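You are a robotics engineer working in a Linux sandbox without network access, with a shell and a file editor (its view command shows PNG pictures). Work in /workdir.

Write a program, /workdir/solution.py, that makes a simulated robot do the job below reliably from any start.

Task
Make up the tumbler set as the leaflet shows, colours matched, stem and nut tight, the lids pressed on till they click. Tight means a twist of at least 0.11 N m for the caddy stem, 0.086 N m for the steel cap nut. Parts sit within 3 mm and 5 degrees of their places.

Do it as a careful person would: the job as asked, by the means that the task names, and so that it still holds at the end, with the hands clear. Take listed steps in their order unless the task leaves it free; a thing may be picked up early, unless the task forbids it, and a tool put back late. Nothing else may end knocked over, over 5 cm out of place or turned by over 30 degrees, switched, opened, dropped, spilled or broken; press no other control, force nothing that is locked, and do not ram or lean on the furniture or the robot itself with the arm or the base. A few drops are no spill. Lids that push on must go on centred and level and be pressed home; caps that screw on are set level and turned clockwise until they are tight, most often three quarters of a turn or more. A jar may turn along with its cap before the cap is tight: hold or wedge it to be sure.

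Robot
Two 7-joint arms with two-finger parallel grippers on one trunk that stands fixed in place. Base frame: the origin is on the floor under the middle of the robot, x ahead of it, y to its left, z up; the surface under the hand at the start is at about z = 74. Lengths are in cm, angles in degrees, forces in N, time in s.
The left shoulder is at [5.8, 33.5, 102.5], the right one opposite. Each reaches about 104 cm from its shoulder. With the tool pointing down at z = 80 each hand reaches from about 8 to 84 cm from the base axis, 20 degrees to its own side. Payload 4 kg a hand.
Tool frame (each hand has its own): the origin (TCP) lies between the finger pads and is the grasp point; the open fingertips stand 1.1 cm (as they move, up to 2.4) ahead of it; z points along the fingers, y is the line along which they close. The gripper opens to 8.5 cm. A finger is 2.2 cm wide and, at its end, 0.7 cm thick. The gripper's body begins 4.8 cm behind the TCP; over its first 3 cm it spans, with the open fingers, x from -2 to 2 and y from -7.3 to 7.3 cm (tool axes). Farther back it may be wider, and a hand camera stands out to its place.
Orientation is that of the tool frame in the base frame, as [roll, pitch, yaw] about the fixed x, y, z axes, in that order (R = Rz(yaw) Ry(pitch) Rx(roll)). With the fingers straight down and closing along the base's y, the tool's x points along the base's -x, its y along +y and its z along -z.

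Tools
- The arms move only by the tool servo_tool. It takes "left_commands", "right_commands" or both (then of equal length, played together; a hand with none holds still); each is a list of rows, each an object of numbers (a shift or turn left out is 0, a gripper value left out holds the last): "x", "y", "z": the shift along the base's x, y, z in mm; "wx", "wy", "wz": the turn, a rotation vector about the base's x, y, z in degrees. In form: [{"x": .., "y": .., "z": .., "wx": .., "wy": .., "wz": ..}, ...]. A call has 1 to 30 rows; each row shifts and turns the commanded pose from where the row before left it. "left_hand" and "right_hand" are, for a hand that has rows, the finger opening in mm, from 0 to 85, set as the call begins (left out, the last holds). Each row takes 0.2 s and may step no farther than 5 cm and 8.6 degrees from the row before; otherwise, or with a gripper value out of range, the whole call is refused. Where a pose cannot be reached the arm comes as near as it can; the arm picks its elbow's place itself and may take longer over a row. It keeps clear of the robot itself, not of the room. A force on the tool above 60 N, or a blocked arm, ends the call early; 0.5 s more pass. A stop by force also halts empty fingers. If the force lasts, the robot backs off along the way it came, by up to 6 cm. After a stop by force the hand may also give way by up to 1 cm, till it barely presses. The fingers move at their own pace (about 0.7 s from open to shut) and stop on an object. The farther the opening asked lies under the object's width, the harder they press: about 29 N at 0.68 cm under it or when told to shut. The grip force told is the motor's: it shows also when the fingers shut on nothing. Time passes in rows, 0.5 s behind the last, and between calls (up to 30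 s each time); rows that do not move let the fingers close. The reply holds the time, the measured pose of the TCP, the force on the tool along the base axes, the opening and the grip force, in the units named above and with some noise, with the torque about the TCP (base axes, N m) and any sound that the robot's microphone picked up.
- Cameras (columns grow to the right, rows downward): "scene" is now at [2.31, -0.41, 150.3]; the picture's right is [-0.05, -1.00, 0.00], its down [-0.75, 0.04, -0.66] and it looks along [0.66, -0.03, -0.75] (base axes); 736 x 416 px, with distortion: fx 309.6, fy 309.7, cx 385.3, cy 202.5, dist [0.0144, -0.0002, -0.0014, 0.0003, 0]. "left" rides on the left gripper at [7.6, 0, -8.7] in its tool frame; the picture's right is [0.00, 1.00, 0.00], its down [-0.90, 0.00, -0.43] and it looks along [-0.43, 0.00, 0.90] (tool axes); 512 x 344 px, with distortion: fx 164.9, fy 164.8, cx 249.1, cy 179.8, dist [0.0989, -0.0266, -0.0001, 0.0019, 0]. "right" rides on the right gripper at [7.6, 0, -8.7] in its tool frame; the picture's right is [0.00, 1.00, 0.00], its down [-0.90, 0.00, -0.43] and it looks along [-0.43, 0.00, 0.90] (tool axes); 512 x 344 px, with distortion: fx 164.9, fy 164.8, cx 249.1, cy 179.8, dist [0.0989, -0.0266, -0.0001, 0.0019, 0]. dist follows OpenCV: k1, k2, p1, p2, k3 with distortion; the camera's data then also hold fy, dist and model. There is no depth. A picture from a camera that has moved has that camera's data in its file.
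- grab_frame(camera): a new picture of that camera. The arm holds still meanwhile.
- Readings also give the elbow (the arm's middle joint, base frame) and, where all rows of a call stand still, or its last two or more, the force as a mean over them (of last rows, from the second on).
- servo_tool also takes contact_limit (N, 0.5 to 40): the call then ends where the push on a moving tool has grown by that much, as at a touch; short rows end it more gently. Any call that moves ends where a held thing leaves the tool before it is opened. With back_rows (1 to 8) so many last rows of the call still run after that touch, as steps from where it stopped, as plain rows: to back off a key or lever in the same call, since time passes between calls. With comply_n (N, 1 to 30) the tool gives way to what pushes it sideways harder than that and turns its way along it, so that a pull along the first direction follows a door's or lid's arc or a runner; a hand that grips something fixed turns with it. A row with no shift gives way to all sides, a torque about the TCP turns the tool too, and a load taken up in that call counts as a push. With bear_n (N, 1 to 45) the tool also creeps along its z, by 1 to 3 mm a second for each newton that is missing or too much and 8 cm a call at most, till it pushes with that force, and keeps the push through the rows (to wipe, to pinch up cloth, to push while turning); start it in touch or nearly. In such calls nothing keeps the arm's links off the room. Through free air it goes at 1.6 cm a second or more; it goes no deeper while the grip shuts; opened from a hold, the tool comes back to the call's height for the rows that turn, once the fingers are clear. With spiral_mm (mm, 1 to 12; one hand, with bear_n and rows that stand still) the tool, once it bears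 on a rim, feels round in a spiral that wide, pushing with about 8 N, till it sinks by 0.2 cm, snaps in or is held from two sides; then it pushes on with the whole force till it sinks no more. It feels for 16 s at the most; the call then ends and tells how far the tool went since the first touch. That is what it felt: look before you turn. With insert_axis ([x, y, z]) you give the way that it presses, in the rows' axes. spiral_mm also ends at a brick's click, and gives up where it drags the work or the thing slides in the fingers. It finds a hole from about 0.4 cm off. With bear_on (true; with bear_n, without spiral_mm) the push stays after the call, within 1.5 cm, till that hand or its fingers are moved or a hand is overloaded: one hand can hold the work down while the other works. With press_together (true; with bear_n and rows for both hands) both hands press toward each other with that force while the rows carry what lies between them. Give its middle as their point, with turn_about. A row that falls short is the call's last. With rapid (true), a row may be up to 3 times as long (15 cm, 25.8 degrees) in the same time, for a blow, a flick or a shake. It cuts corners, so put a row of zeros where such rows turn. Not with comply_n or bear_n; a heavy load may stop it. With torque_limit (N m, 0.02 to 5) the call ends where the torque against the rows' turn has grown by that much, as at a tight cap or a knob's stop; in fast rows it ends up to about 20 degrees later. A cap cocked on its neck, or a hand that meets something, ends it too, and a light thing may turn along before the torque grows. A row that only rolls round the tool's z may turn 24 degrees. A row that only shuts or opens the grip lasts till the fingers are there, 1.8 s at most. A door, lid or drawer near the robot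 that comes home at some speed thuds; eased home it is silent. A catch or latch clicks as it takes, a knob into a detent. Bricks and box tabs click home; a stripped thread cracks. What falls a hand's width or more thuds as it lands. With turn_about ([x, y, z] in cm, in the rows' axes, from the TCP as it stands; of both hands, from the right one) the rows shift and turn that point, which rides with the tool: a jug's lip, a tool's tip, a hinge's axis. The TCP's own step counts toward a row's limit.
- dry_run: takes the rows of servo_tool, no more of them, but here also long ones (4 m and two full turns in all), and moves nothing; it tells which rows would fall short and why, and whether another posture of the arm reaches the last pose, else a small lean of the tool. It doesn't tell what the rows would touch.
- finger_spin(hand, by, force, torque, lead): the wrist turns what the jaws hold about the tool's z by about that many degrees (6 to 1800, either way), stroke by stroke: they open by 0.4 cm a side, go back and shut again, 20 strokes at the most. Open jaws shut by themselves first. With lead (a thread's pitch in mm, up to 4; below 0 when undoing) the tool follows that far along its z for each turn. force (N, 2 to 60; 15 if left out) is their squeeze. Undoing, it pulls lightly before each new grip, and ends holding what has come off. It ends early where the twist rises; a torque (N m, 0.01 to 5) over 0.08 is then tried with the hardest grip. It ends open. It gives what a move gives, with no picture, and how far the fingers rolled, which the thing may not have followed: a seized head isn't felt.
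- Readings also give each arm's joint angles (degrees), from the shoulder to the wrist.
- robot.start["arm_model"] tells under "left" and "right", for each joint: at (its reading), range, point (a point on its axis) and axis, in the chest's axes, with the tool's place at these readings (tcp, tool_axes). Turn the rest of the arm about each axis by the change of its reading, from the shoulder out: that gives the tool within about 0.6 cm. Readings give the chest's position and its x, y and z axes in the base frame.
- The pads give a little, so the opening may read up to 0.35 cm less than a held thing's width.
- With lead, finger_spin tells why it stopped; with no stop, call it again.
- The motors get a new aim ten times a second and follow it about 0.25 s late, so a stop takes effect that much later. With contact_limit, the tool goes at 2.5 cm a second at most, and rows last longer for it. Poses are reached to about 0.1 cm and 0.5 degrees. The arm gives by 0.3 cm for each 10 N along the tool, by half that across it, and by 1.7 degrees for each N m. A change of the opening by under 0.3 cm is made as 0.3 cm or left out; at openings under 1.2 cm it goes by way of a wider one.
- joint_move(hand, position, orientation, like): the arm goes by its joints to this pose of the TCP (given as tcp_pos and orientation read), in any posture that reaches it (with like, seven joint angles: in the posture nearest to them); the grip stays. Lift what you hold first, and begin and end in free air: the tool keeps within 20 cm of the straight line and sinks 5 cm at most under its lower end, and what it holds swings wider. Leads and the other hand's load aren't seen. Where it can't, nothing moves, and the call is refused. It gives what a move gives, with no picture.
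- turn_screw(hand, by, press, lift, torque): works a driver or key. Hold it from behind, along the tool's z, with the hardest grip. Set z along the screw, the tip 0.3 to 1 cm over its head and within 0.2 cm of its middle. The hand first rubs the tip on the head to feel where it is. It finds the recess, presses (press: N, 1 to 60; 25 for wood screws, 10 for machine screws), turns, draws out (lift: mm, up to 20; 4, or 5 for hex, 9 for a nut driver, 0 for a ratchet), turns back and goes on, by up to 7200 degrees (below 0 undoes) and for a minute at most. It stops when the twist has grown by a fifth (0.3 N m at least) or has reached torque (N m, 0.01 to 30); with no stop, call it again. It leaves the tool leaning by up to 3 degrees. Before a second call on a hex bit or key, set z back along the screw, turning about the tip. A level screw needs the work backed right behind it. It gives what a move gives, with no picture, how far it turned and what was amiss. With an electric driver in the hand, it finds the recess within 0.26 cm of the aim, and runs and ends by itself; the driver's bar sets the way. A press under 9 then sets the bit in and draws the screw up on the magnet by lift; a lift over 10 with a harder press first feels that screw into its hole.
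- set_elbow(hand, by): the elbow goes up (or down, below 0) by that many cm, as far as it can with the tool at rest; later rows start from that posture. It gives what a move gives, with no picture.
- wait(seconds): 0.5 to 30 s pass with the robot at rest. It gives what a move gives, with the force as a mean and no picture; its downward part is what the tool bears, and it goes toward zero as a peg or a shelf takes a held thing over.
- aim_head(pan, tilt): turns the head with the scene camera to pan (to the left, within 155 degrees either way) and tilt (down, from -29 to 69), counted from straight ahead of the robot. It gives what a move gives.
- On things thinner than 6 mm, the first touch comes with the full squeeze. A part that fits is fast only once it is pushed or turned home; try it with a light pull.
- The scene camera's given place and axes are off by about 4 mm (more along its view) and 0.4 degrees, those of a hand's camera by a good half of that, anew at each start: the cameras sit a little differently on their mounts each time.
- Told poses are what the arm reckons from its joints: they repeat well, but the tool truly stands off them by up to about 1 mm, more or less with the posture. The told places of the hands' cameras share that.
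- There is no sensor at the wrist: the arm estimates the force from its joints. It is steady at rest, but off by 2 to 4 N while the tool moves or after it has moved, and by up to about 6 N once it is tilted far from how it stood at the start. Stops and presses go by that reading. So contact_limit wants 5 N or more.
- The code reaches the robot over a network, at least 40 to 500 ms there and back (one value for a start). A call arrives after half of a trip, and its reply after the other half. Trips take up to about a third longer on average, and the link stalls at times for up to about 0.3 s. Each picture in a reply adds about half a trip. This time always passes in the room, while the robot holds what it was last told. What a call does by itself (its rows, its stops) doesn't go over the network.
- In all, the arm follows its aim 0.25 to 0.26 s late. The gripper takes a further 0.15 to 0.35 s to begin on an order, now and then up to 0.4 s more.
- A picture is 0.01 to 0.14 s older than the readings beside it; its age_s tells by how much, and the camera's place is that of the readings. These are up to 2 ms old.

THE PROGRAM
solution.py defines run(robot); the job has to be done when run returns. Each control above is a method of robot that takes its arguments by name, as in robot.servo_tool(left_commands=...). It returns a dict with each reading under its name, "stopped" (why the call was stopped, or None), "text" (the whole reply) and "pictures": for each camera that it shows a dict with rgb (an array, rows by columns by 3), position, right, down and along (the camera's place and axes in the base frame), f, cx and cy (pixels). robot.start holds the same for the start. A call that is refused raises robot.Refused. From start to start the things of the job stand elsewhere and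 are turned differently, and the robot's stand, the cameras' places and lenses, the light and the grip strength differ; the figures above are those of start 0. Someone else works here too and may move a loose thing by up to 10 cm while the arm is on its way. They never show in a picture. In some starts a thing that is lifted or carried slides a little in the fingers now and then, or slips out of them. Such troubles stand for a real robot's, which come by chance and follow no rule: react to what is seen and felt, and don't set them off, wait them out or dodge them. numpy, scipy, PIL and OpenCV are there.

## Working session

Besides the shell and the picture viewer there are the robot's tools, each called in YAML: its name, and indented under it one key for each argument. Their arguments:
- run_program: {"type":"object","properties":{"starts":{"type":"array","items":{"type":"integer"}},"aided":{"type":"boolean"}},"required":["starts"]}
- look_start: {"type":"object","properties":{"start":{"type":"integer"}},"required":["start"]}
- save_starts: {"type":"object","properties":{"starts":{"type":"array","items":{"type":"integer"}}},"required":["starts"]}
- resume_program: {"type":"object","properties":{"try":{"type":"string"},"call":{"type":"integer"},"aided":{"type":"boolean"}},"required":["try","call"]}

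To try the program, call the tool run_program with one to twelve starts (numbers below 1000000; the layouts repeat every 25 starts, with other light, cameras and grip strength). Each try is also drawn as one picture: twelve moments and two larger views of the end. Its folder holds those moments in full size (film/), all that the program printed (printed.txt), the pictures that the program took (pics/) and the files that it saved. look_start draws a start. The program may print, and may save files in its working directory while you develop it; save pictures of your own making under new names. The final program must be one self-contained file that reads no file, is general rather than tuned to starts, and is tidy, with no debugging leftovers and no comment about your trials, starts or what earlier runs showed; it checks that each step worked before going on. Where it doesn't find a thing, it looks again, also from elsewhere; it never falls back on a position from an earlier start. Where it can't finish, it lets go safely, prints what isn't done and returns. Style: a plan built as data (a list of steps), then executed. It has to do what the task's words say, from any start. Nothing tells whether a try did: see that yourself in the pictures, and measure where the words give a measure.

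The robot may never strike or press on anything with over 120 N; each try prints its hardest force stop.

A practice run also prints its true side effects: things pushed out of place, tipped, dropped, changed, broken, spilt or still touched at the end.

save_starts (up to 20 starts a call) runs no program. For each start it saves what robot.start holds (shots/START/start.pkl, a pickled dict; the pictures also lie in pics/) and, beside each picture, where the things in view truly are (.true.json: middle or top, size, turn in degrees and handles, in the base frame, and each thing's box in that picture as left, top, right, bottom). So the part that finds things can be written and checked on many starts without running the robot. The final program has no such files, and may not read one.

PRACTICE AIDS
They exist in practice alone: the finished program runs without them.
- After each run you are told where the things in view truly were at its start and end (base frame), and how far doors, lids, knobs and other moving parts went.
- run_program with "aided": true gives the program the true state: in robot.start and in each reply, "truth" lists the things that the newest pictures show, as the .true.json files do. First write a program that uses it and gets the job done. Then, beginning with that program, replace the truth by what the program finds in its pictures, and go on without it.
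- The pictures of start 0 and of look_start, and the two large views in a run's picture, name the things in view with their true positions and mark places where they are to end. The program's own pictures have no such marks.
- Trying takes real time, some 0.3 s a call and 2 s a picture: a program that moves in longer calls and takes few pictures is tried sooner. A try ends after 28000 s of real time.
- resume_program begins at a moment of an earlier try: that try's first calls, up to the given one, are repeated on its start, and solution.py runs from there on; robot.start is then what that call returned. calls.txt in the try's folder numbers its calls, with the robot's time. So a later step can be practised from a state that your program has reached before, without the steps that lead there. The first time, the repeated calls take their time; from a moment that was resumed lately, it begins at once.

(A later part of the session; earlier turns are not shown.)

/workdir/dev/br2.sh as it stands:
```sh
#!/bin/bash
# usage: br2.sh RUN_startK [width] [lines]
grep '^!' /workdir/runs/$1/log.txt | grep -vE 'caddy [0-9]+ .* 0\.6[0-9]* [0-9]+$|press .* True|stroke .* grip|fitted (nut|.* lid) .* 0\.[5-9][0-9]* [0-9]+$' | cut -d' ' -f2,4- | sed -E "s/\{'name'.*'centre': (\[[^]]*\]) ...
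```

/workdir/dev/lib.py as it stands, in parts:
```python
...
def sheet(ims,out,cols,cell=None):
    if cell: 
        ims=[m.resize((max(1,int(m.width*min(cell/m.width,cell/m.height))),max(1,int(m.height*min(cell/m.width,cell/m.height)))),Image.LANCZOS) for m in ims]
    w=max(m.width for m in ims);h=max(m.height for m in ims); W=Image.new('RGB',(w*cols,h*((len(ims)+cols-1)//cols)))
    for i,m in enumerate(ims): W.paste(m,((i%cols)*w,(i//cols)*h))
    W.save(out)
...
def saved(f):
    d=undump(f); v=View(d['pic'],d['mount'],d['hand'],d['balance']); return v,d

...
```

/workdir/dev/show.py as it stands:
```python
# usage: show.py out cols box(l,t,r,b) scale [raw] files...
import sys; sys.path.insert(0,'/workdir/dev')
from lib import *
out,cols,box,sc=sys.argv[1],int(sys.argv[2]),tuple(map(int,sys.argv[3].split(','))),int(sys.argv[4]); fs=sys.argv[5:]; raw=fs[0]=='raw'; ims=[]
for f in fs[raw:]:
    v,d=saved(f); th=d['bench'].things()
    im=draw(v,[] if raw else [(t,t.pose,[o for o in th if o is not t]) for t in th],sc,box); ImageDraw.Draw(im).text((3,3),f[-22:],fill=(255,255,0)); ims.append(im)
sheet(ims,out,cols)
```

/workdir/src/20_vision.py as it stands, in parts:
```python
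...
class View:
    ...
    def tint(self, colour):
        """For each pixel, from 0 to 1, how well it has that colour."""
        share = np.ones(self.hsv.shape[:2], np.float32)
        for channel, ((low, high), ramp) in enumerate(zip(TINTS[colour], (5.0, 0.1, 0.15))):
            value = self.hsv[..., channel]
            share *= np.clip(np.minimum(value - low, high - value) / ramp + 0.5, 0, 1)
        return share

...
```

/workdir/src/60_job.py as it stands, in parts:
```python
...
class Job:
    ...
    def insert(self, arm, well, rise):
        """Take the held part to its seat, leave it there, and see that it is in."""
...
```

run_program:
  starts: [18,19,20,21,22,23,24,1]
  aided: true

```text
start 18: the program ran to its end; ended at 1248 s after 588 calls; force stops 0; side effects: tb stem on the floor; picture: runs/039_start18/film.png
truly, at the start (base frame, cm): tumbler caddy middle [66.6, -1.7, 75.6], turned -96.0 degrees; teal silicone boot middle [76.3, 36.3, 75.9], turned 120.0 degrees; teal tumbler middle [68.4, 25.5, 79.3], turned -90.0 degrees; steel straw middle [75.1, -18.0, 81.7], turned -90.0 degrees; orange silicone boot middle [53.4, 33.5, 75.9], turned -90.0 degrees; orange tumbler middle [76.1, 25.5, 79.3], turned -90.0 degrees; steel straw middle [75.1, -23.2, 81.7], turned -90.0 degrees; green silicone boot middle [60.9, 22.5, 75.9], turned -90.0 degrees; green tumbler middle [67.9, 38.9, 79.3], turned -177.0 degrees; steel straw middle [75.1, -28.4, 81.7], turned -90.0 degrees; purple silicone boot middle [62.0, 29.4, 75.9], turned 10.0 degrees; purple tumbler middle [54.3, 40.8, 79.3], turned -109.0 degrees; steel straw middle [75.1, -33.6, 81.7], turned -90.0 degrees; round caddy grip middle [69.9, -40.5, 75.5], turned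 169.0 degrees; teal tumbler lid middle [68.5, -30.4, 75.4], turned -112.0 degrees; orange tumbler lid middle [60.2, -19.2, 75.4], turned 134.0 degrees
truly, at the end (base frame, cm): tumbler caddy middle [58.3, 1.6, 75.6], turned -80.0 degrees; teal silicone boot middle [53.2, 5.2, 76.5], turned 77.0 degrees; teal tumbler middle [53.2, 5.2, 80.3], turned -108.0 degrees; steel straw middle [70.5, -12.3, 75.3], turned -7.0 degrees; orange silicone boot middle [53.4, 33.5, 75.9], turned -90.0 degrees; orange tumbler middle [76.1, 25.5, 79.3], turned -90.0 degrees; steel straw middle [53.1, 5.2, 83.2], turned -85.0 degrees; green silicone boot middle [63.6, -2.4, 78.1], turned 32.0 degrees; green tumbler middle [66.0, -5.8, 78.2], turned -145.0 degrees; steel straw middle [75.1, -28.4, 81.7], turned -90.0 degrees; purple silicone boot middle [62.0, 29.4, 75.9], turned 10.0 degrees; purple tumbler middle [54.3, 40.8, 79.3], turned -109.0 degrees; steel straw middle [75.1, -33.6, 81.7], turned -90.0 degrees; round caddy grip middle [69.9, -40.5, 75.5], turned 169.0 degrees; teal tumbler lid middle [53.2, 5.2, 85.3], turned 76.0 degrees; orange tumbler lid middle [54.0, 20.2, 75.4], turned 6.0 degrees
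77 set the stem on its stud: neither hand can take the stem
124 set the stem on its stud: the stem is not to be found
161 set the stem on its stud: the stem is not to be found
161 FAILED set the stem on its stud
427 put the far right straw in: the straw is not in its seat
485 put the far right straw in: neither hand can take the straw
513 put the far right straw in: neither hand can take the straw
513 FAILED put the far right straw in
574 put the near left straw in: the caddy is not where it was

start 19: the program ran to its end; ended at 1814 s after 956 calls; force stops 0; side effects: none; picture: runs/039_start19/film.png
truly, at the start (base frame, cm): tumbler caddy middle [64.5, -0.2, 75.6], turned -90.0 degrees; teal silicone boot middle [76.2, 34.6, 75.9], turned 127.0 degrees; teal tumbler middle [68.4, 25.5, 79.3], turned -90.0 degrees; steel straw middle [75.1, -18.0, 81.7], turned -90.0 degrees; orange silicone boot middle [60.6, 40.0, 75.9], turned -83.0 degrees; orange tumbler middle [76.1, 25.5, 79.3], turned -90.0 degrees; steel straw middle [75.1, -23.2, 81.7], turned -90.0 degrees; green silicone boot middle [60.9, 22.5, 75.9], turned -90.0 degrees; green tumbler middle [61.9, 33.2, 79.3], turned 174.0 degrees; steel straw middle [75.1, -28.4, 81.7], turned -90.0 degrees; purple silicone boot middle [52.2, 19.3, 75.9], turned 138.0 degrees; purple tumbler middle [54.3, 29.5, 79.3], turned 100.0 degrees; steel straw middle [75.1, -33.6, 81.7], turned -90.0 degrees; round caddy grip middle [65.7, -46.0, 74.9], turned 17.0 degrees; teal tumbler lid middle [68.3, -33.4, 75.4], turned 21.0 degrees; orange tumbler lid middle [63.7, -17.8, 75.4], turned -119.0 degrees
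truly, at the end (base frame, cm): tumbler caddy middle [58.0, -1.8, 75.6], turned -92.0 degrees; teal silicone boot middle [76.2, 34.6, 75.9], turned 127.0 degrees; teal tumbler middle [68.4, 25.5, 79.3], turned -90.0 degrees; steel straw middle [62.6, 2.6, 83.2], turned -96.0 degrees; orange silicone boot middle [60.6, 40.0, 75.9], turned -83.0 degrees; orange tumbler middle [76.1, 25.5, 79.3], turned -90.0 degrees; steel straw middle [69.3, -12.8, 76.0], turned -139.0 degrees; green silicone boot middle [62.3, -6.2, 76.5], turned -76.0 degrees; green tumbler middle [62.3, -6.2, 80.3], turned 151.0 degrees; steel straw middle [75.1, -28.4, 81.7], turned -90.0 degrees; purple silicone boot middle [62.6, 2.5, 76.5], turned -112.0 degrees; purple tumbler middle [62.7, 2.5, 80.3], turned 99.0 degrees; steel straw middle [75.1, -33.6, 81.7], turned -90.0 degrees; round caddy grip middle [58.0, -1.8, 92.0], turned -62.0 degrees; teal tumbler lid middle [68.3, -33.4, 75.4], turned 21.0 degrees; orange tumbler lid middle [54.0, -19.8, 75.4], turned 105.0 degrees
46 find the kit and draw the caddy near: the caddy's rings are not where they were seen
442 put the far left boot in: the purple boot is not in its seat
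830 put the far right straw in: neither hand can take the straw
926 put the far right straw in: neither hand can take the straw
952 put the far right straw in: neither hand can take the straw
952 FAILED put the far right straw in

start 20: the program ran to its end; ended at 1036 s after 463 calls; force stops 0; side effects: tb cup orange is still touched; picture: runs/039_start20/film.png
truly, at the start (base frame, cm): tumbler caddy middle [67.1, -6.6, 75.6], turned -90.0 degrees; teal silicone boot middle [60.9, 28.5, 75.9], turned -90.0 degrees; teal tumbler middle [68.4, 20.5, 79.3], turned -90.0 degrees; steel straw middle [73.9, -21.9, 81.7], turned -94.0 degrees; orange silicone boot middle [53.4, 28.5, 75.9], turned -90.0 degrees; orange tumbler middle [76.1, 20.5, 79.3], turned -90.0 degrees; steel straw middle [73.5, -27.1, 81.7], turned -94.0 degrees; green silicone boot middle [61.6, 19.9, 75.9], turned -66.0 degrees; green tumbler middle [69.8, 29.5, 79.3], turned -144.0 degrees; steel straw middle [73.2, -32.3, 81.7], turned -94.0 degrees; purple silicone boot middle [53.4, 17.5, 75.9], turned -90.0 degrees; purple tumbler middle [77.3, 34.6, 79.3], turned 60.0 degrees; steel straw middle [72.9, -37.5, 81.7], turned -94.0 degrees; round caddy grip middle [57.0, -37.1, 75.5], turned 14.0 degrees; teal tumbler lid middle [51.2, -27.1, 75.4], turned 174.0 degrees; orange tumbler lid middle [61.2, -21.0, 75.4], turned 43.0 degrees
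truly, at the end (base frame, cm): tumbler caddy middle [58.0, -6.6, 75.6], turned -91.0 degrees; teal silicone boot middle [60.9, 28.5, 75.9], turned -90.0 degrees; teal tumbler middle [68.4, 20.5, 79.3], turned -90.0 degrees; steel straw middle [73.9, -21.9, 81.7], turned -94.0 degrees; orange silicone boot middle [53.4, 28.5, 75.9], turned -90.0 degrees; orange tumbler middle [68.0, 5.5, 85.8], turned -105.0 degrees; steel straw middle [73.5, -27.1, 81.7], turned -94.0 degrees; green silicone boot middle [61.6, 19.9, 75.9], turned -66.0 degrees; green tumbler middle [69.8, 29.5, 79.3], turned -144.0 degrees; steel straw middle [73.2, -32.3, 81.7], turned -94.0 degrees; purple silicone boot middle [53.4, 17.5, 75.9], turned -90.0 degrees; purple tumbler middle [77.3, 34.6, 79.3], turned 60.0 degrees; steel straw middle [72.9, -37.5, 81.7], turned -94.0 degrees; round caddy grip middle [51.0, -8.8, 77.0], turned -60.0 degrees; teal tumbler lid middle [51.2, -27.1, 75.4], turned 174.0 degrees; orange tumbler lid middle [61.2, -21.0, 75.4], turned 43.0 degrees
332 slide the grip on: the grip is not to be found
462 slide the grip on: there is no place to set the orange tumbler down
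463 slide the grip on: there is no place to set the orange tumbler down
463 FAILED slide the grip on

start 21: the program ran to its end; ended at 1857 s after 861 calls; force stops 0; side effects: none; picture: runs/039_start21/film.png
truly, at the start (base frame, cm): tumbler caddy middle [67.6, 5.0, 75.6], turned -90.0 degrees; teal silicone boot middle [61.7, 40.7, 75.9], turned -162.0 degrees; teal tumbler middle [68.4, 30.5, 79.3], turned -90.0 degrees; steel straw middle [76.0, -11.9, 81.7], turned -95.0 degrees; orange silicone boot middle [52.1, 34.4, 75.9], turned 92.0 degrees; orange tumbler middle [76.1, 30.5, 79.3], turned -90.0 degrees; steel straw middle [75.5, -17.1, 81.7], turned -95.0 degrees; green silicone boot middle [60.9, 27.5, 75.9], turned -90.0 degrees; green tumbler middle [53.4, 45.1, 79.3], turned -24.0 degrees; steel straw middle [75.1, -22.3, 81.7], turned -95.0 degrees; purple silicone boot middle [53.3, 25.9, 75.9], turned 133.0 degrees; purple tumbler middle [74.9, 42.7, 79.3], turned -31.0 degrees; steel straw middle [74.6, -27.5, 81.7], turned -95.0 degrees; round caddy grip middle [64.5, -41.1, 74.9], turned -41.0 degrees; teal tumbler lid middle [65.0, -31.7, 75.4], turned 104.0 degrees; orange tumbler lid middle [62.9, -12.3, 75.4], turned -95.0 degrees
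truly, at the end (base frame, cm): tumbler caddy middle [58.1, 5.0, 75.6], turned -90.0 degrees; teal silicone boot middle [53.7, 9.4, 76.5], turned 68.0 degrees; teal tumbler middle [53.7, 9.4, 80.3], turned -131.0 degrees; steel straw middle [55.0, 19.0, 74.5], turned 86.0 degrees; orange silicone boot middle [52.1, 34.3, 75.9], turned 92.0 degrees; orange tumbler middle [76.1, 30.5, 79.3], turned -90.0 degrees; steel straw middle [57.7, 17.8, 74.5], turned -90.0 degrees; green silicone boot middle [62.6, 0.6, 76.5], turned -73.0 degrees; green tumbler middle [62.7, 0.6, 80.3], turned -34.0 degrees; steel straw middle [75.1, -22.3, 81.7], turned -95.0 degrees; purple silicone boot middle [58.0, -12.8, 75.9], turned 134.0 degrees; purple tumbler middle [74.9, 42.7, 79.3], turned -31.0 degrees; steel straw middle [74.6, -27.5, 81.7], turned -95.0 degrees; round caddy grip middle [58.1, 5.0, 92.0], turned -3.0 degrees; teal tumbler lid middle [53.7, 9.4, 85.3], turned -157.0 degrees; orange tumbler lid middle [54.1, -19.1, 75.4], turned 2.0 degrees
341 set the cap nut on: neither hand can take the nut
358 set the cap nut on: neither hand can take the nut
376 set the cap nut on: neither hand can take the nut
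376 FAILED set the cap nut on
717 put the far right straw in: neither hand can take the straw
744 put the far right straw in: neither hand can take the straw
771 put the far right straw in: neither hand can take the straw
771 FAILED put the far right straw in
805 put the near left straw in: neither hand can take the straw
835 put the near left straw in: the caddy is not where it was
858 put the near left straw in: the straw is not in its seat
858 FAILED put the near left straw in

start 22: the program ran to its end; ended at 1487 s after 701 calls; force stops 0; side effects: tb straw2 on the floor; tb stem on the floor; picture: runs/039_start22/film.png
truly, at the start (base frame, cm): tumbler caddy middle [67.6, -10.0, 75.6], turned -90.0 degrees; teal silicone boot middle [60.9, 23.5, 75.9], turned -90.0 degrees; teal tumbler middle [68.4, 15.5, 79.3], turned -90.0 degrees; steel straw middle [74.3, -25.1, 81.7], turned -87.0 degrees; orange silicone boot middle [53.4, 23.5, 75.9], turned -90.0 degrees; orange tumbler middle [76.1, 15.5, 79.3], turned -90.0 degrees; steel straw middle [74.6, -30.3, 81.7], turned -87.0 degrees; green silicone boot middle [61.9, 15.8, 75.9], turned 159.0 degrees; green tumbler middle [68.3, 28.8, 79.3], turned 21.0 degrees; steel straw middle [74.8, -35.5, 81.7], turned -87.0 degrees; purple silicone boot middle [53.4, 12.5, 75.9], turned -90.0 degrees; purple tumbler middle [77.2, 29.4, 79.3], turned -172.0 degrees; steel straw middle [75.0, -40.7, 81.7], turned -87.0 degrees; round caddy grip middle [66.0, -45.1, 75.5], turned -7.0 degrees; teal tumbler lid middle [65.4, -37.1, 75.4], turned -155.0 degrees; orange tumbler lid middle [69.6, -24.2, 75.4], turned -156.0 degrees
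truly, at the end (base frame, cm): tumbler caddy middle [57.9, -10.2, 75.6], turned -90.0 degrees; teal silicone boot middle [60.9, 23.5, 75.9], turned -90.0 degrees; teal tumbler middle [68.4, 15.5, 79.3], turned -90.0 degrees; steel straw middle [72.3, -6.5, 74.5], turned -41.0 degrees; orange silicone boot middle [53.5, -14.6, 76.5], turned 170.0 degrees; orange tumbler middle [53.5, -14.7, 80.3], turned -127.0 degrees; steel straw middle [27.7, -4.3, 0.5], turned -173.0 degrees; green silicone boot middle [55.3, 19.1, 75.9], turned 58.0 degrees; green tumbler middle [68.3, 28.8, 79.3], turned 20.0 degrees; steel straw middle [74.8, -35.5, 81.7], turned -87.0 degrees; purple silicone boot middle [62.3, -5.8, 76.5], turned -80.0 degrees; purple tumbler middle [62.3, -5.7, 80.3], turned 146.0 degrees; steel straw middle [75.0, -40.7, 81.7], turned -87.0 degrees; round caddy grip middle [66.0, -45.1, 75.5], turned -7.0 degrees; teal tumbler lid middle [65.3, -37.2, 75.4], turned -155.0 degrees; orange tumbler lid middle [53.5, -14.7, 85.3], turned -140.0 degrees
132 screw the stem tight: the stem is not on its thread
181 screw the stem tight: the stem is not on its thread
253 screw the stem tight: the stem is not to be found
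253 FAILED screw the stem tight
541 put the far left straw in: neither hand can take the straw
566 put the far left straw in: neither hand can take the straw
591 put the far left straw in: neither hand can take the straw
591 FAILED put the far left straw in
632 put the near right straw in: neither hand can take the straw
668 put the near right straw in: the green lid slipped out of the fingers
698 put the near right straw in: the green lid slipped out of the fingers
698 FAILED put the near right straw in

start 23: the program ran to its end; ended at 239 s after 127 calls; force stops 0; side effects: tb stem is still touched; picture: runs/039_start23/film.png
truly, at the start (base frame, cm): tumbler caddy middle [64.4, -1.7, 75.6], turned -102.0 degrees; teal silicone boot middle [53.7, 40.5, 75.9], turned 12.0 degrees; teal tumbler middle [68.4, 25.5, 79.3], turned -90.0 degrees; steel straw middle [73.5, -17.3, 81.7], turned -87.0 degrees; orange silicone boot middle [59.0, 32.0, 75.9], turned -158.0 degrees; orange tumbler middle [76.1, 25.5, 79.3], turned -90.0 degrees; steel straw middle [73.7, -22.5, 81.7], turned -87.0 degrees; green silicone boot middle [60.9, 22.5, 75.9], turned -90.0 degrees; green tumbler middle [67.4, 38.4, 79.3], turned -97.0 degrees; steel straw middle [74.0, -27.7, 81.7], turned -87.0 degrees; purple silicone boot middle [53.4, 22.5, 75.9], turned -90.0 degrees; purple tumbler middle [73.9, 40.3, 79.3], turned -7.0 degrees; steel straw middle [74.3, -32.9, 81.7], turned -87.0 degrees; round caddy grip middle [67.6, -25.2, 75.5], turned 13.0 degrees; teal tumbler lid middle [66.9, -38.7, 75.4], turned -5.0 degrees; orange tumbler lid middle [67.1, -16.7, 75.4], turned -103.0 degrees
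truly, at the end (base frame, cm): tumbler caddy middle [57.9, -1.7, 75.6], turned -102.0 degrees; teal silicone boot middle [53.7, 40.5, 75.9], turned 12.0 degrees; teal tumbler middle [68.4, 25.5, 79.3], turned -90.0 degrees; orange silicone boot middle [59.0, 32.0, 75.9], turned -158.0 degrees; orange tumbler middle [76.1, 25.5, 79.3], turned -90.0 degrees; steel straw middle [73.7, -22.6, 81.7], turned -86.0 degrees; green silicone boot middle [60.9, 22.5, 75.9], turned -90.0 degrees; green tumbler middle [67.4, 38.4, 79.3], turned -97.0 degrees; steel straw middle [74.0, -27.8, 81.7], turned -86.0 degrees; purple silicone boot middle [53.4, 22.5, 75.9], turned -90.0 degrees; purple tumbler middle [73.9, 40.3, 79.3], turned -7.0 degrees; steel straw middle [74.4, -33.0, 81.7], turned -86.0 degrees; round caddy grip middle [67.6, -25.4, 75.5], turned 13.0 degrees; teal tumbler lid middle [67.0, -38.8, 75.4], turned -5.0 degrees; orange tumbler lid middle [67.0, -16.9, 75.4], turned -103.0 degrees; green tumbler lid middle [53.4, -18.6, 75.4], turned 19.0 degrees
110 set the stem on its stud: the caddy is not where it was
118 set the stem on its stud: the caddy is not where it was
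127 set the stem on its stud: the caddy is not where it was
127 FAILED set the stem on its stud

start 24: the program ran to its end; ended at 276 s after 130 calls; force stops 0; side effects: tb stem is still touched; picture: runs/039_start24/film.png
truly, at the start (base frame, cm): tumbler caddy middle [66.4, -1.3, 75.6], turned -85.0 degrees; teal silicone boot middle [60.1, 31.0, 75.9], turned 160.0 degrees; teal tumbler middle [68.4, 25.5, 79.3], turned -90.0 degrees; steel straw middle [76.0, -16.6, 81.7], turned -90.0 degrees; orange silicone boot middle [52.5, 37.1, 75.9], turned 101.0 degrees; orange tumbler middle [82.5, 25.6, 78.7], turned 33.0 degrees; steel straw middle [76.0, -21.8, 81.7], turned -90.0 degrees; green silicone boot middle [60.9, 22.5, 75.9], turned -90.0 degrees; green tumbler middle [68.4, 36.5, 79.3], turned -90.0 degrees; steel straw middle [76.0, -27.0, 81.7], turned -90.0 degrees; purple silicone boot middle [53.4, 22.5, 75.9], turned -90.0 degrees; purple tumbler middle [74.8, 33.0, 79.3], turned -179.0 degrees; steel straw middle [75.9, -32.2, 81.7], turned -90.0 degrees; round caddy grip middle [70.1, -30.1, 75.5], turned 116.0 degrees; teal tumbler lid middle [60.9, -35.7, 75.4], turned 53.0 degrees; orange tumbler lid middle [70.3, -16.3, 75.4], turned -6.0 degrees
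truly, at the end (base frame, cm): tumbler caddy middle [58.0, -1.3, 75.6], turned -85.0 degrees; teal silicone boot middle [60.1, 31.0, 75.9], turned 160.0 degrees; teal tumbler middle [68.4, 25.5, 79.3], turned -90.0 degrees; steel straw middle [76.0, -16.6, 81.7], turned -90.0 degrees; orange silicone boot middle [52.5, 37.1, 75.9], turned 101.0 degrees; steel straw middle [76.0, -21.8, 81.7], turned -90.0 degrees; green silicone boot middle [60.9, 22.5, 75.9], turned -90.0 degrees; green tumbler middle [68.4, 36.5, 79.3], turned -90.0 degrees; steel straw middle [76.0, -27.0, 81.7], turned -90.0 degrees; purple silicone boot middle [53.4, 22.5, 75.9], turned -90.0 degrees; purple tumbler middle [74.8, 33.0, 79.3], turned -179.0 degrees; steel straw middle [75.9, -32.2, 81.7], turned -90.0 degrees; round caddy grip middle [70.1, -30.1, 75.5], turned 116.0 degrees; teal tumbler lid middle [60.9, -35.7, 75.4], turned 53.0 degrees; orange tumbler lid middle [70.3, -16.3, 75.4], turned -6.0 degrees; green tumbler lid middle [54.3, -16.8, 75.4], turned -153.0 degrees
113 set the stem on its stud: the caddy is not where it was
122 set the stem on its stud: the caddy is not where it was
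130 set the stem on its stud: the caddy is not where it was
130 FAILED set the stem on its stud

start 1: the program ran to its end; ended at 1614 s after 777 calls; force stops 0; side effects: none; picture: runs/039_start1/film.png
truly, at the start (base frame, cm): tumbler caddy middle [66.6, -0.9, 75.6], turned -91.0 degrees; teal silicone boot middle [52.3, 40.3, 75.9], turned -84.0 degrees; teal tumbler middle [68.4, 25.5, 79.3], turned -90.0 degrees; steel straw middle [75.9, -15.4, 81.7], turned -91.0 degrees; orange silicone boot middle [55.6, 29.7, 75.9], turned 47.0 degrees; orange tumbler middle [76.1, 25.5, 79.3], turned -90.0 degrees; steel straw middle [75.8, -20.6, 81.7], turned -91.0 degrees; green silicone boot middle [60.9, 22.5, 75.9], turned -90.0 degrees; green tumbler middle [74.3, 34.8, 79.3], turned -170.0 degrees; steel straw middle [75.7, -25.8, 81.7], turned -91.0 degrees; purple silicone boot middle [54.5, 17.7, 75.9], turned 5.0 degrees; purple tumbler middle [60.1, 40.4, 79.3], turned 49.0 degrees; steel straw middle [75.5, -31.0, 81.7], turned -91.0 degrees; round caddy grip middle [53.6, -31.6, 75.5], turned 102.0 degrees; teal tumbler lid middle [62.6, -46.1, 74.8], turned 1.0 degrees; orange tumbler lid middle [70.7, -14.8, 75.4], turned -101.0 degrees
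truly, at the end (base frame, cm): tumbler caddy middle [58.0, -0.9, 75.6], turned -91.0 degrees; teal silicone boot middle [53.6, 3.6, 76.5], turned -125.0 degrees; teal tumbler middle [53.6, 3.6, 80.3], turned -125.0 degrees; steel straw middle [69.0, 2.2, 75.9], turned 57.0 degrees; orange silicone boot middle [53.6, -5.2, 76.5], turned 62.0 degrees; orange tumbler middle [53.6, -5.3, 80.3], turned -114.0 degrees; steel straw middle [14.7, -14.4, 5.1], turned 91.0 degrees; green silicone boot middle [60.9, 22.5, 75.9], turned -90.0 degrees; green tumbler middle [74.3, 34.8, 79.3], turned -170.0 degrees; steel straw middle [75.7, -25.8, 81.7], turned -91.0 degrees; purple silicone boot middle [54.5, 17.7, 75.9], turned 5.0 degrees; purple tumbler middle [60.1, 40.4, 79.3], turned 49.0 degrees; steel straw middle [75.5, -31.0, 81.7], turned -91.0 degrees; round caddy grip middle [58.0, -0.8, 92.0], turned -134.0 degrees; teal tumbler lid middle [53.6, 3.6, 85.3], turned 22.0 degrees; orange tumbler lid middle [53.6, -5.3, 85.3], turned -21.0 degrees
630 put the near right straw in: neither hand can take the straw
656 put the near right straw in: neither hand can take the straw
682 put the near right straw in: neither hand can take the straw
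682 FAILED put the near right straw in
734 put the near left straw in: the left hand does not get to its place
743 put the near left straw in: the fingers met something on their way to the straw
775 put the near left straw in: neither hand can take the straw
775 FAILED put the near left straw in
```

```bash
cd /workdir
for s in 18 23 24; do echo "== $s"; bash dev/br2.sh 039_start$s 140 14; done
```

```text
== 18
63 DROP stem seat [57.36 -1.84 87.41] 0 2.3
65 . servo r [57.47, -1.96, 92.78] F [0.7, -1.0, -0.8] w 3.63 0.1 heard: thud, thud
77 study stem [57.96 -1.67 76.1 ] [58.73 -0.09 75.15] [0.85 -0.53 0.07] 0.57 23 3
77 PRINT set the stem on its stud: neither hand can take the stem
89 study stem [57.96 -1.67 76.1 ] [56.45 2.98 73.43] [0.49 -0.86 0.13] 0.03 73 3
113 study stem [60. -19.2 75.25] [55.06 1.72 74.2 ] [-0.61 0.78 -0.17] 0.53 32 3
124 study stem [55.06 1.72 75.25] [59.23 0.18 75.52] [0.79 -0.55 -0.26] 0.37 178 3
124 PRINT set the stem on its stud: the stem is not to be found
136 study stem [57.96 -1.67 76.1 ] [59.21 -1.39 74.46] [0.84 0.53 -0.08] 0.0 0 3
161 study stem [60. -19.2 75.25] [58.86 -4.63 74.53] [0.73 -0.67 0.15] 1.0 2 3
161 PRINT set the stem on its stud: the stem is not to be found
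161 PRINT FAILED set the stem on its stud
260 DROP green lid seat [61.65 -6.16 87.21] 0 2.0
274 study green lid [61.92 -6.66 84.4 ] [61.9 -6.6 85.33] [-0. 0.02 1. ] 0.85 290 3
== 23
66 DROP stem flat [58.92 -31.79 87.47] 7 3.8
83 study stem [60. -40.8 75.25] [52.9 -43.6 76.06] [-0.93 -0.38 0. ] 0.89 476 3
94 study stem [52.9 -43.6 75.25] [52.88 -43.61 76.03] [-0.93 -0.38 -0. ] 0.86 472 3
104 grip stem right [50.55 -44.59 77.46 -157.54 20.1 0. ] 1.77 29.0
110 caddy 0 [-0.3 -0.3 0. ] -14.2 0.0 0
110 caddy 0 [-1.8 -1.8 0. ] -36.2 0.0 0
110 PRINT set the stem on its stud: the caddy is not where it was
118 caddy 0 [-0.3 -0.3 0. ] -14.2 0.0 0
118 caddy 0 [-1.8 -1.8 0. ] -36.2 0.0 0
118 PRINT set the stem on its stud: the caddy is not where it was
127 far 0.9 73 [-0.81 -0. -0.05] 2.79
127 caddy 0 [-0.3 -0.3 0. ] -14.2 0.0 0
127 caddy 0 [-1.8 -1.8 0. ] -36.2 0.0 0
127 PRINT set the stem on its stud: the caddy is not where it was
== 24
66 DROP stem flat [58.71 14.05 89.15] 7 6.2
83 study stem [59.6 12. 75.25] [59.31 4.96 76.99] [-0.03 -1. 0. ] 0.66 467 3
95 study stem [59.31 4.96 75.25] [59.31 4.95 77. ] [-0.03 -1. 0.01] 0.68 468 3
105 grip stem left [59.34 2.64 78.89 -91.33 9.82 -0. ] 1.76 43.2
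113 caddy 0 [-0.3 -0.3 0. ] 2.8 0.0 0
113 caddy 0 [-1.8 -1.8 0. ] -19.2 0.0 0
113 PRINT set the stem on its stud: the caddy is not where it was
122 caddy 0 [-0.3 -0.3 0. ] 2.8 0.0 0
122 caddy 0 [-1.8 -1.8 0. ] -19.2 0.0 0
122 PRINT set the stem on its stud: the caddy is not where it was
130 caddy 0 [-0.3 -0.3 0. ] 2.8 0.0 0
130 caddy 0 [-1.8 -1.8 0. ] -19.2 0.0 0
130 PRINT set the stem on its stud: the caddy is not where it was
130 PRINT FAILED set the stem on its stud
```

```bash
cd /workdir && for s in 22 20; do echo "== $s"; bash dev/br2.sh 039_start$s 140 26; done; grep -h DROP runs/039_start*/log.txt | cut -d' ' -f5- | tr -s ' ' | tr '\n' ';' | cut -c1-100
```

```text
== 22
66 DROP stem flat [63.98 -0.79 91.62] 6 8.7
82 study stem [62. 7.2 75.25] [60.61 10.61 75.76] [-0.39 0.92 -0.04] 0.83 448 3
94 study stem [60.61 10.61 75.25] [60.63 10.61 75.81] [-0.39 0.92 -0.03] 0.81 448 3
105 grip stem left [58.73 15.16 77.84 -67.28 -21.43 0. ] 2.08 25.2
106 load stem 0.2 100 [0.17 -0.02 0.02] 90.83
111 load stem 0.2 110 [-0.04 0.03 -0.01] 0.33
115 lower stem -0.35
118 fitted stem [0.06 -0.17 0.01] 0.1 0.46 127
120 . servo l [43.3, 45.44, 102.85] F [2.0, 0.3, -1.4] w 3.64 0.1 heard: thud
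132 PRINT screw the stem tight: the stem is not on its thread
173 . servo r [57.84, -10.21, 91.71] F [1.0, 0.4, 1.3] w 3.55 0.1 heard: thud, thud
181 PRINT screw the stem tight: the stem is not on its thread
184 gone? green boot 0.0 25
195 study stem [70.8 -24. 75.25] [62.94 -7.12 73.99] [-0.35 -0.89 0.31] 0.53 109 3
207 study stem [62.94 -7.12 75.25] [58.4 -10.78 74.97] [-0.87 0.49 -0.07] 0.77 13 3
218 sight stem [0. 0. 0.] 0.0 0
233 study stem [48.4 51.6 75.25] [57.45 53.51 76.31] [0.77 -0.47 -0.42] 0.14 471 3
243 study stem [60.4 51.6 75.25] [66.45 59.1 78.26] [0.97 -0.06 -0.23] 0.13 470 3
253 PRINT screw the stem tight: the stem is not to be found
253 PRINT FAILED screw the stem tight
299 gone? green tumbler 0.18 3
312 lower purple tumbler 0.72
329 study green tumbler [68.4 28.8 75.25] [68.29 28.78 79.32] [0. -0. 1.] 0.84 391 3
329 ends 0.35 3
329 truth [68.3, 28.8, 79.3] 0
335 gone? teal tumbler 0.02 2
== 20
66 DROP stem flat [60.09 4.91 88.93] 1 5.9
82 study stem [62.4 6. 75.25] [60.03 5.02 82.9 ] [-0. 0. 1.] 0.92 486 3
92 grip stem left [60.02 4.99 88.06 175.62 -0.1 -0.23] 1.77 37.8
268 DROP grip seat [57.35 -6.74 96.07] 0 4.1
269 . servo r {'right_hand': 62.0} [57.33, -6.76, 97.69] F [1.3, -0.8, 0.4] w 6.17 0.1 heard: thud
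281 study grip [58.06 -6.62 91.1 ] [59.51 -12.95 87.02] [-0.06 -0.94 0.33] 0.44 309 3
281 truth [51.0, -8.8, 77.0] 180
295 study grip [61.2 -21.2 75.25] [61.11 -21.03 75.29] [-0.01 0.06 1. ] 0.47 60 3
295 truth [51.0, -8.8, 77.0] 180
311 study grip [75.2 19.6 75.25] [76. 20.38 76.42] [-0.07 -0.08 0.99] 0.54 98 3
311 truth [51.0, -8.8, 77.0] 180
325 study grip [53.6 28.4 75.25] [53.34 28.42 77.8 ] [-0.7 -0.06 0.71] 0.54 248 3
325 truth [51.0, -8.8, 77.0] 180
332 PRINT slide the grip on: the grip is not to be found
341 study grip [58.06 -6.62 91.1 ] [60. -11.91 87.13] [-0.8 -0.43 -0.41] 0.33 299 3
341 truth [51.0, -8.8, 77.0] 180
355 study grip [61.2 -21.2 75.25] [61.23 -20.83 75.04] [0. 0.07 1. ] 0.46 91 3
355 truth [51.0, -8.8, 77.0] 180
370 study grip [75.2 19.6 75.25] [76.04 20.31 76.41] [-0.08 -0. 1. ] 0.75 55 3
370 truth [51.0, -8.8, 77.0] 180
375 gone? teal tumbler 0.14 3
385 put down orange tumbler [68. 5.38 74. ] 0 [67.79 5.41 82.86 180. 10.05 0. ]
403 study teal tumbler [68.4 20.4 75.25] [68.45 20.5 79.32] [0. -0.01 1. ] 0.82 381 3
403 ends 0.34 3
403 truth [68.4, 20.5, 79.3] 0
403 truth [51.2, -27.1, 75.4] 0
stem seat [58.34 -0.31 87.55] 0 2.6;grip rim [ 60.43 -13.21 83.9 ] 8 8.1;orange lid flat [ 67.7 -11.
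```

```bash
cd /workdir && ls runs/039_start20/v2[6-9]*.pkl runs/039_start22/v{09,10,11}*.pkl | xargs -n1 basename | tr '\n' ' '; OMP_NUM_THREADS=1 python dev/show.py /tmp/a.png 3 60,0,460,300 1 runs/039_start20/v28[1-4].pkl runs/039_start20/v278.pkl runs/039_start22/v094.pkl runs/039_start22/v09[5-9].pkl runs/039_start22/v10[0-9].pkl runs/039_start22/v111.pkl
```

```text
v265.pkl v274.pkl v277.pkl v281.pkl v285.pkl v288.pkl v291.pkl v295.pkl v090.pkl v094.pkl v099.pkl v106.pkl v111.pkl v118.pkl Traceback (most recent call last):
  File "/workdir/dev/show.py", line 6, in <module>
    v,d=saved(f); th=d['bench'].things()
        ~~~~~^^^
  File "/workdir/dev/lib.py", line 46, in saved
    d=undump(f); v=View(d['pic'],d['mount'],d['hand'],d['balance']); return v,d
  File "/workdir/dev/lib.py", line 44, in undump
    def undump(name): return _U(open(name,'rb')).load()
                                ~~~~^^^^^^^^^^^
FileNotFoundError: [Errno 2] No such file or directory: 'runs/039_start20/v278.pkl'
```

```bash
cd /workdir && OMP_NUM_THREADS=1 python dev/show.py /tmp/a.png 3 60,0,460,300 1 runs/039_start20/v{274,277,285}.pkl runs/039_start22/v{099,106,111}.pkl
```

```text
(no output)
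```

View /tmp/a.png

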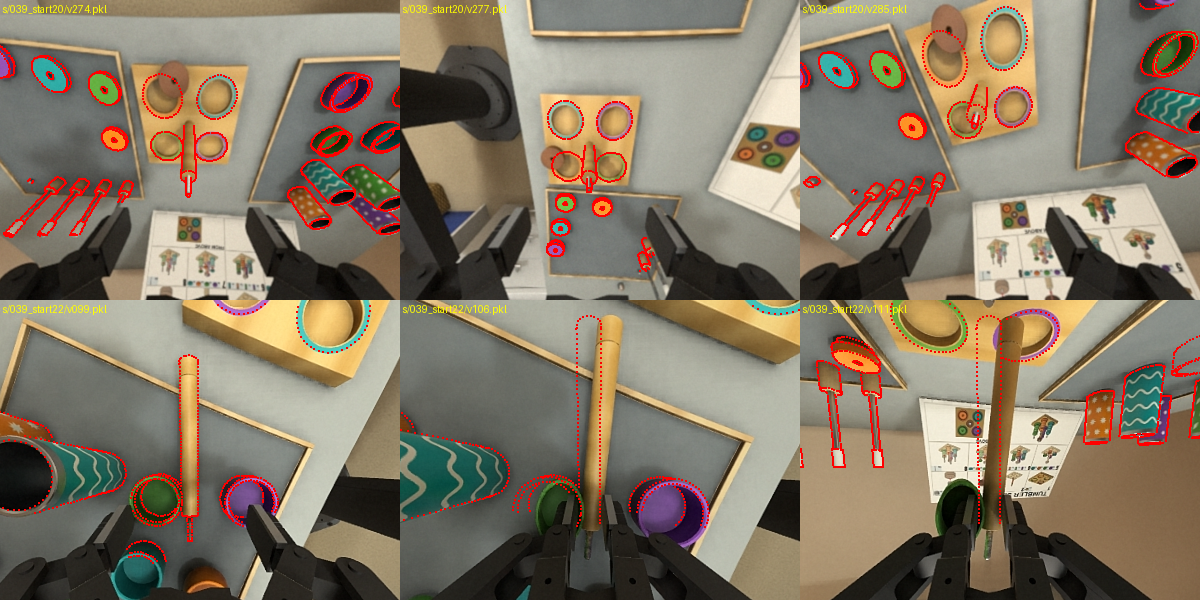

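```bash
cd /workdir && cat > /tmp/t.py <<'EOF'
import sys; sys.path.insert(0,'/workdir/dev')
from lib import *
import lib; lib.KINDS+=('Band',)
ims=[]
fs=['runs/039_start20/v285.pkl']+[sorted(glob.glob(f'runs/039_start{k}/v*.pkl'))[i] for k,i in ((19,6),(21,12),(1,5),(23,11),(18,4))]
for f in fs:
    v,d=saved(f); t=v.tint('brown'); im=v.image.copy(); im[t>0.5]=(0,0,255); ims.append(Image.fromarray(im.astype(np.uint8)).crop((40,0,480,260)))
sheet(ims,'/tmp/a.png',3)
EOF
OMP_NUM_THREADS=1 python /tmp/t.py
```

```text
(no output)
```

View /tmp/a.png

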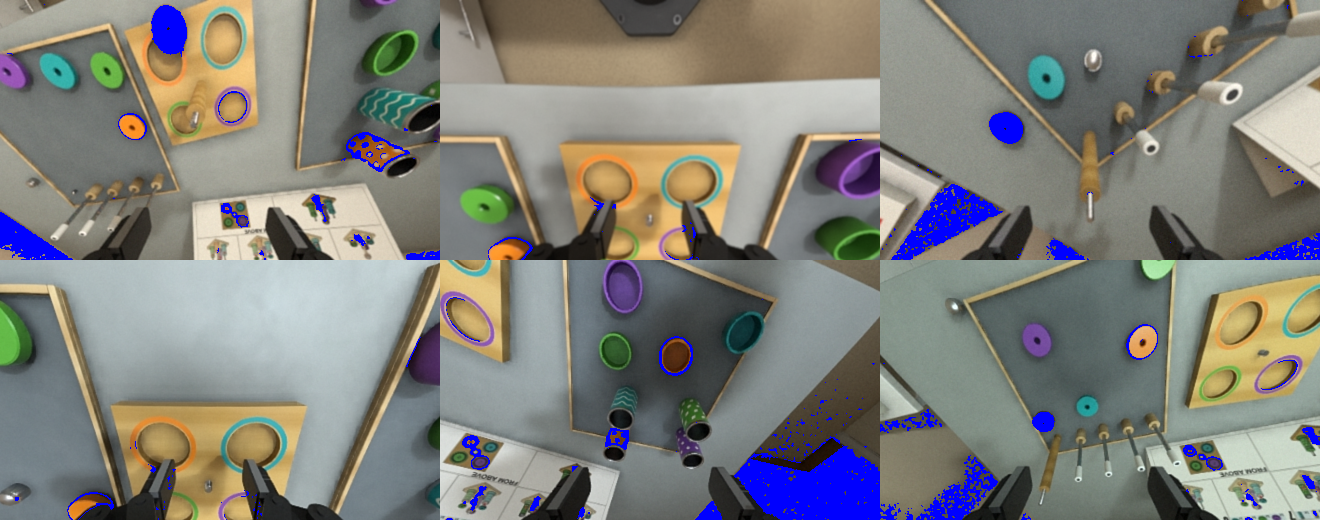

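```bash
cd /workdir && for s in 18 19 21 22 1; do echo "== $s"; bash dev/br2.sh 039_start$s 125 400 | grep -E 'DROP (nut|straw|.* lid)|(study|grip|sight|lower|down) (nut|straw)' | head -16; done
```

```text
== 18
260 DROP green lid seat [61.65 -6.16 87.21] 0 2.0
298 DROP teal lid caddy [53. -7.7 90.07] 4 12.8
364 DROP straw seat [62.2 -6.23 94.17] 0 11.0
376 study straw [61.91 -6.55 76.1 ] [64.26 -16. 74.9 ] [0.18 -0.98 0.09] 0.56 288 3
388 study straw [64.26 -16. 76.1 ] [64.03 -15.92 75.55] [0.2 -0.98 -0.05] 0.71 307 3
399 grip straw right [65.43 -22.52 77.41 101.44 -22.72 0.01] 1.15 30.6
409 lower straw 10.05
413 lower straw 10.02
418 lower straw 10.0
424 lower straw -0.38
438 study straw [61.93 -6.75 76.1 ] [68.07 -12.23 74.49] [0. 1. -0.04] 0.74 339 3
448 study straw [68.07 -12.23 76.1 ] [68.26 -12.09 74.91] [-0.04 1. -0.08] 0.68 361 3
502 study straw [67.6 -10.4 75.25] [70.75 -12.52 74.09] [0.09 0.99 -0.1 ] 0.57 389 3
513 study straw [70.75 -12.52 75.25] [70.69 -12.44 75.32] [0.1 0.99 -0.14] 0.57 371 3
529 DROP straw flat [64.2 -18.39 89.21] 1 7.5
546 study straw [67.6 -10. 75.25] [64.13 -18.36 81.74] [-0.01 -0. 1. ] 0.91 402 3
== 19
405 DROP nut seat [58.61 -2. 95.33] 0 1.5
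589 DROP purple lid rim [63.15 13.66 79.76] 1 4.9
661 DROP green lid flat [59.35 -30.86 82.58] 0 7.2
725 DROP straw flat [57.68 20.77 87.9 ] 1 6.2
741 study straw [59.2 22.4 75.25] [57.38 20.95 81.73] [-0. -0. 1.] 0.88 407 3
750 grip straw left [57.41 21.21 88.27 84.65 19.93 -0.33] 1.15 23.1
780 DROP straw seat [61.9 -5.7 94.02] 0 10.8
796 study straw [62.29 -6.08 76.1 ] [70.93 -14.83 75.39] [0.62 -0.78 -0. ] 0.65 242 3
808 study straw [70.93 -14.83 76.1 ] [69.34 -12.67 75.61] [0.6 -0.8 -0.06] 0.7 291 3
845 study straw [72.4 -16.8 75.25] [68.52 -13.97 77.48] [0.74 -0.58 -0.35] 0.43 366 3
856 study straw [62.8 -61.2 75.25] [54.83 -62.82 74.16] [1. -0.01 0. ] 0.65 395 3
866 study straw [54.83 -62.82 75.25] [55.16 -62.85 74.36] [1. -0.03 -0.04] 0.54 367 3
885 study straw [54.4 -19.6 75.25] [56.51 -10.02 74.76] [-0.99 0.08 -0.06] 0.75 237 3
896 study straw [56.51 -10.02 75.25] [69.84 -13.67 75.72] [-0.65 0.75 0.1 ] 0.53 238 3
911 study straw [67.6 -12.4 75.25] [69.63 -12.51 75.2 ] [0.55 -0.84 0.01] 0.68 299 3
941 study straw [72.4 -16.8 75.25] [68.93 -13.02 75.24] [0.67 -0.74 0.02] 0.56 286 3
== 21
283 DROP nut caddy [59.88 -3.32 89.52] 3 12.5
301 study nut [60.8 -4.4 75.25] [60.87 -4.6 74.76] [-0.3 -0.05 -0.95] 0.56 112 3
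358 study nut [60.4 -4.4 75.25] [60.87 -4.82 74.5 ] [-0.25 -0.37 -0.9 ] 0.55 118 3
376 study nut [61.6 -4.4 75.25] [60.91 -4.45 74.74] [-0.34 -0.13 -0.93] 0.56 107 3
505 DROP green lid rim [68.27 -9.51 82.26] 7 6.6
568 DROP teal lid caddy [63.2 2.23 90.11] 6 12.9
665 DROP straw caddy [60.9 12.06 87.18] 3 4.0
684 study straw [50. 18. 75.25] [55.02 18.79 74.21] [-1. -0.06 0.04] 0.69 369 3
696 study straw [55.02 18.79 75.25] [54.99 18.98 74.75] [1. 0.06 0.01] 0.64 389 3
733 study straw [50.4 18.4 75.25] [55.04 18.79 74.18] [-1. -0.04 0.04] 0.71 382 3
744 study straw [55.04 18.79 75.25] [54.81 19.38 74.58] [1. 0.01 0.01] 0.66 393 3
759 study straw [50.8 18.4 75.25] [55.06 19.02 74.78] [-1. -0.06 -0.04] 0.69 386 3
771 study straw [55.06 19.02 75.25] [55.03 18.99 74.6 ] [-1. -0.06 0. ] 0.7 383 3
788 DROP straw flat [58.97 25.77 87.08] 4 5.4
805 study straw [56. 18.4 75.25] [56.82 19.75 75.88] [-0.39 -0.91 0.11] 0.66 342 3
819 study straw [55.6 18.4 75.25] [56.67 19.78 75.63] [-0.37 -0.92 0.15] 0.75 352 3
== 22
386 DROP purple lid flat [54.49 -34.03 79.62] 4 4.0
450 DROP orange lid caddy [53.51 -5.99 90.38] 7 13.1
519 DROP straw seat [62.15 -5.92 94.3 ] 0 11.1
531 study straw [62.21 -5.73 76.1 ] [72.33 -6.55 74.74] [0.61 0.79 0. ] 0.7 302 3
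541 study straw [72.33 -6.55 76.1 ] [72.16 -6.41 74.45] [0.64 0.77 0.03] 0.7 373 3
555 study straw [68. -10.8 75.25] [72.32 -6.58 74.67] [0.61 0.79 -0.01] 0.71 373 3
566 study straw [72.32 -6.58 75.25] [72.35 -6.61 74.72] [0.61 0.79 -0. ] 0.75 375 3
580 study straw [68. -10.8 75.25] [72.4 -6.62 74.4 ] [0.6 0.8 0.05] 0.74 378 3
591 study straw [72.4 -6.62 75.25] [72.34 -6.56 74.29] [0.62 0.78 0.06] 0.65 377 3
607 DROP straw seat [53.08 -13.78 94.26] 0 11.0
621 study straw [53.43 -14.54 76.1 ] [59.04 -18.19 75.86] [0.98 0.02 -0.18] 0.57 129 3
632 study straw [59.04 -18.19 76.1 ] [72.4 -6.5 74.1] [0.62 0.78 0.06] 0.6 336 3
646 study straw [76. -23.2 75.25] [71.65 -22.2 74.06] [1. 0.04 -0. ] 0.75 396 3
657 study straw [71.65 -22.2 75.25] [68.71 -22.01 73.68] [1. 0.06 -0.05] 0.63 356 3
== 1
464 DROP orange lid flat [67.7 -11.33 80.19] 3 5.2
533 DROP teal lid seat [53.11 3.87 86.67] 0 1.5
600 DROP straw caddy [61.59 6.12 89.32] 4 6.0
617 study straw [72.8 -2.4 75.25] [68.58 1.3 75.76] [0.8 -0.57 -0.17] 0.72 330 3
630 study straw [68.58 1.3 75.25] [68.7 1.06 76.04] [0.79 -0.57 -0.21] 0.75 344 3
644 study straw [72.4 -2.4 75.25] [68.64 1.43 75.24] [0.8 -0.6 -0.08] 0.72 269 3
656 study straw [68.64 1.43 75.25] [68.58 1.06 75.9 ] [0.81 -0.56 -0.18] 0.67 330 3
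670 study straw [72. -2. 75.25] [68.48 1.22 75.7 ] [0.82 -0.55 -0.16] 0.69 297 3
682 study straw [68.48 1.22 75.25] [68.69 1.06 76.04] [0.79 -0.57 -0.21] 0.72 339 3
698 DROP straw seat [53.07 3.62 94.01] 0 10.8
712 study straw [53.54 3.58 76.1 ] [62.61 3.15 79.39] [0.44 0.03 -0.9 ] 0.52 162 3
725 study straw [62.61 3.15 76.1 ] [65.82 -4.15 74.39] [0.03 0.96 0.29] 0.67 48 3
762 study straw [72.4 -0.8 75.25] [68.98 2.42 74. ] [0.8 -0.6 0.05] 0.7 291 3
775 study straw [68.98 2.42 75.25] [69.02 2.01 73.98] [0.82 -0.57 0.05] 0.62 254 3
```

```bash
cd /workdir && for d in runs/03[45679]_start*; do awk -v d=$(basename $d) '/ grip [a-z ]+ (left|right) \[/{n++} /PRINT.*slipped out/{s=$0; sub(/.*: the /,"",s); sub(/ slipped.*/,"",s); printf "%s: pick#%d t=%s %s; ", d, n, $3, s} END{printf "(%s: %d picks)\n", d, n}' $d/log.txt; done | cut -c1-170
```

```text
(034_start1: 20 picks)
(034_start2: 20 picks)
(035_start0: 21 picks)
035_start3: pick#5 t=801 green boot; 035_start3: pick#11 t=1137 green tumbler; (035_start3: 11 picks)
(035_start5: 20 picks)
035_start6: pick#12 t=1090 teal tumbler; (035_start6: 21 picks)
(035_start7: 0 picks)
035_start8: pick#8 t=859 purple tumbler; (035_start8: 21 picks)
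036_start1: pick#5 t=374 green boot; 036_start1: pick#10 t=715 teal boot; (036_start1: 10 picks)
(036_start12: 14 picks)
(036_start7: 15 picks)
(036_start9: 19 picks)
(037_start10: 20 picks)
037_start11: pick#1 t=118 stem; (037_start11: 1 picks)
(037_start12: 4 picks)
037_start13: pick#8 t=840 purple tumbler; (037_start13: 21 picks)
(037_start14: 5 picks)
(037_start15: 20 picks)
(037_start16: 20 picks)
(037_start17: 21 picks)
037_start3: pick#12 t=1171 orange tumbler; (037_start3: 23 picks)
037_start4: pick#10 t=1091 green tumbler; (037_start4: 22 picks)
(037_start7: 20 picks)
037_start9: pick#3 t=412 nut; (037_start9: 22 picks)
(039_start1: 18 picks)
(039_start18: 13 picks)
(039_start19: 20 picks)
(039_start20: 5 picks)
(039_start21: 20 picks)
039_start22: pick#13 t=1414 green lid; 039_start22: pick#14 t=1477 green lid; (039_start22: 14 picks)
(039_start23: 2 picks)
(039_start24: 2 picks)
```

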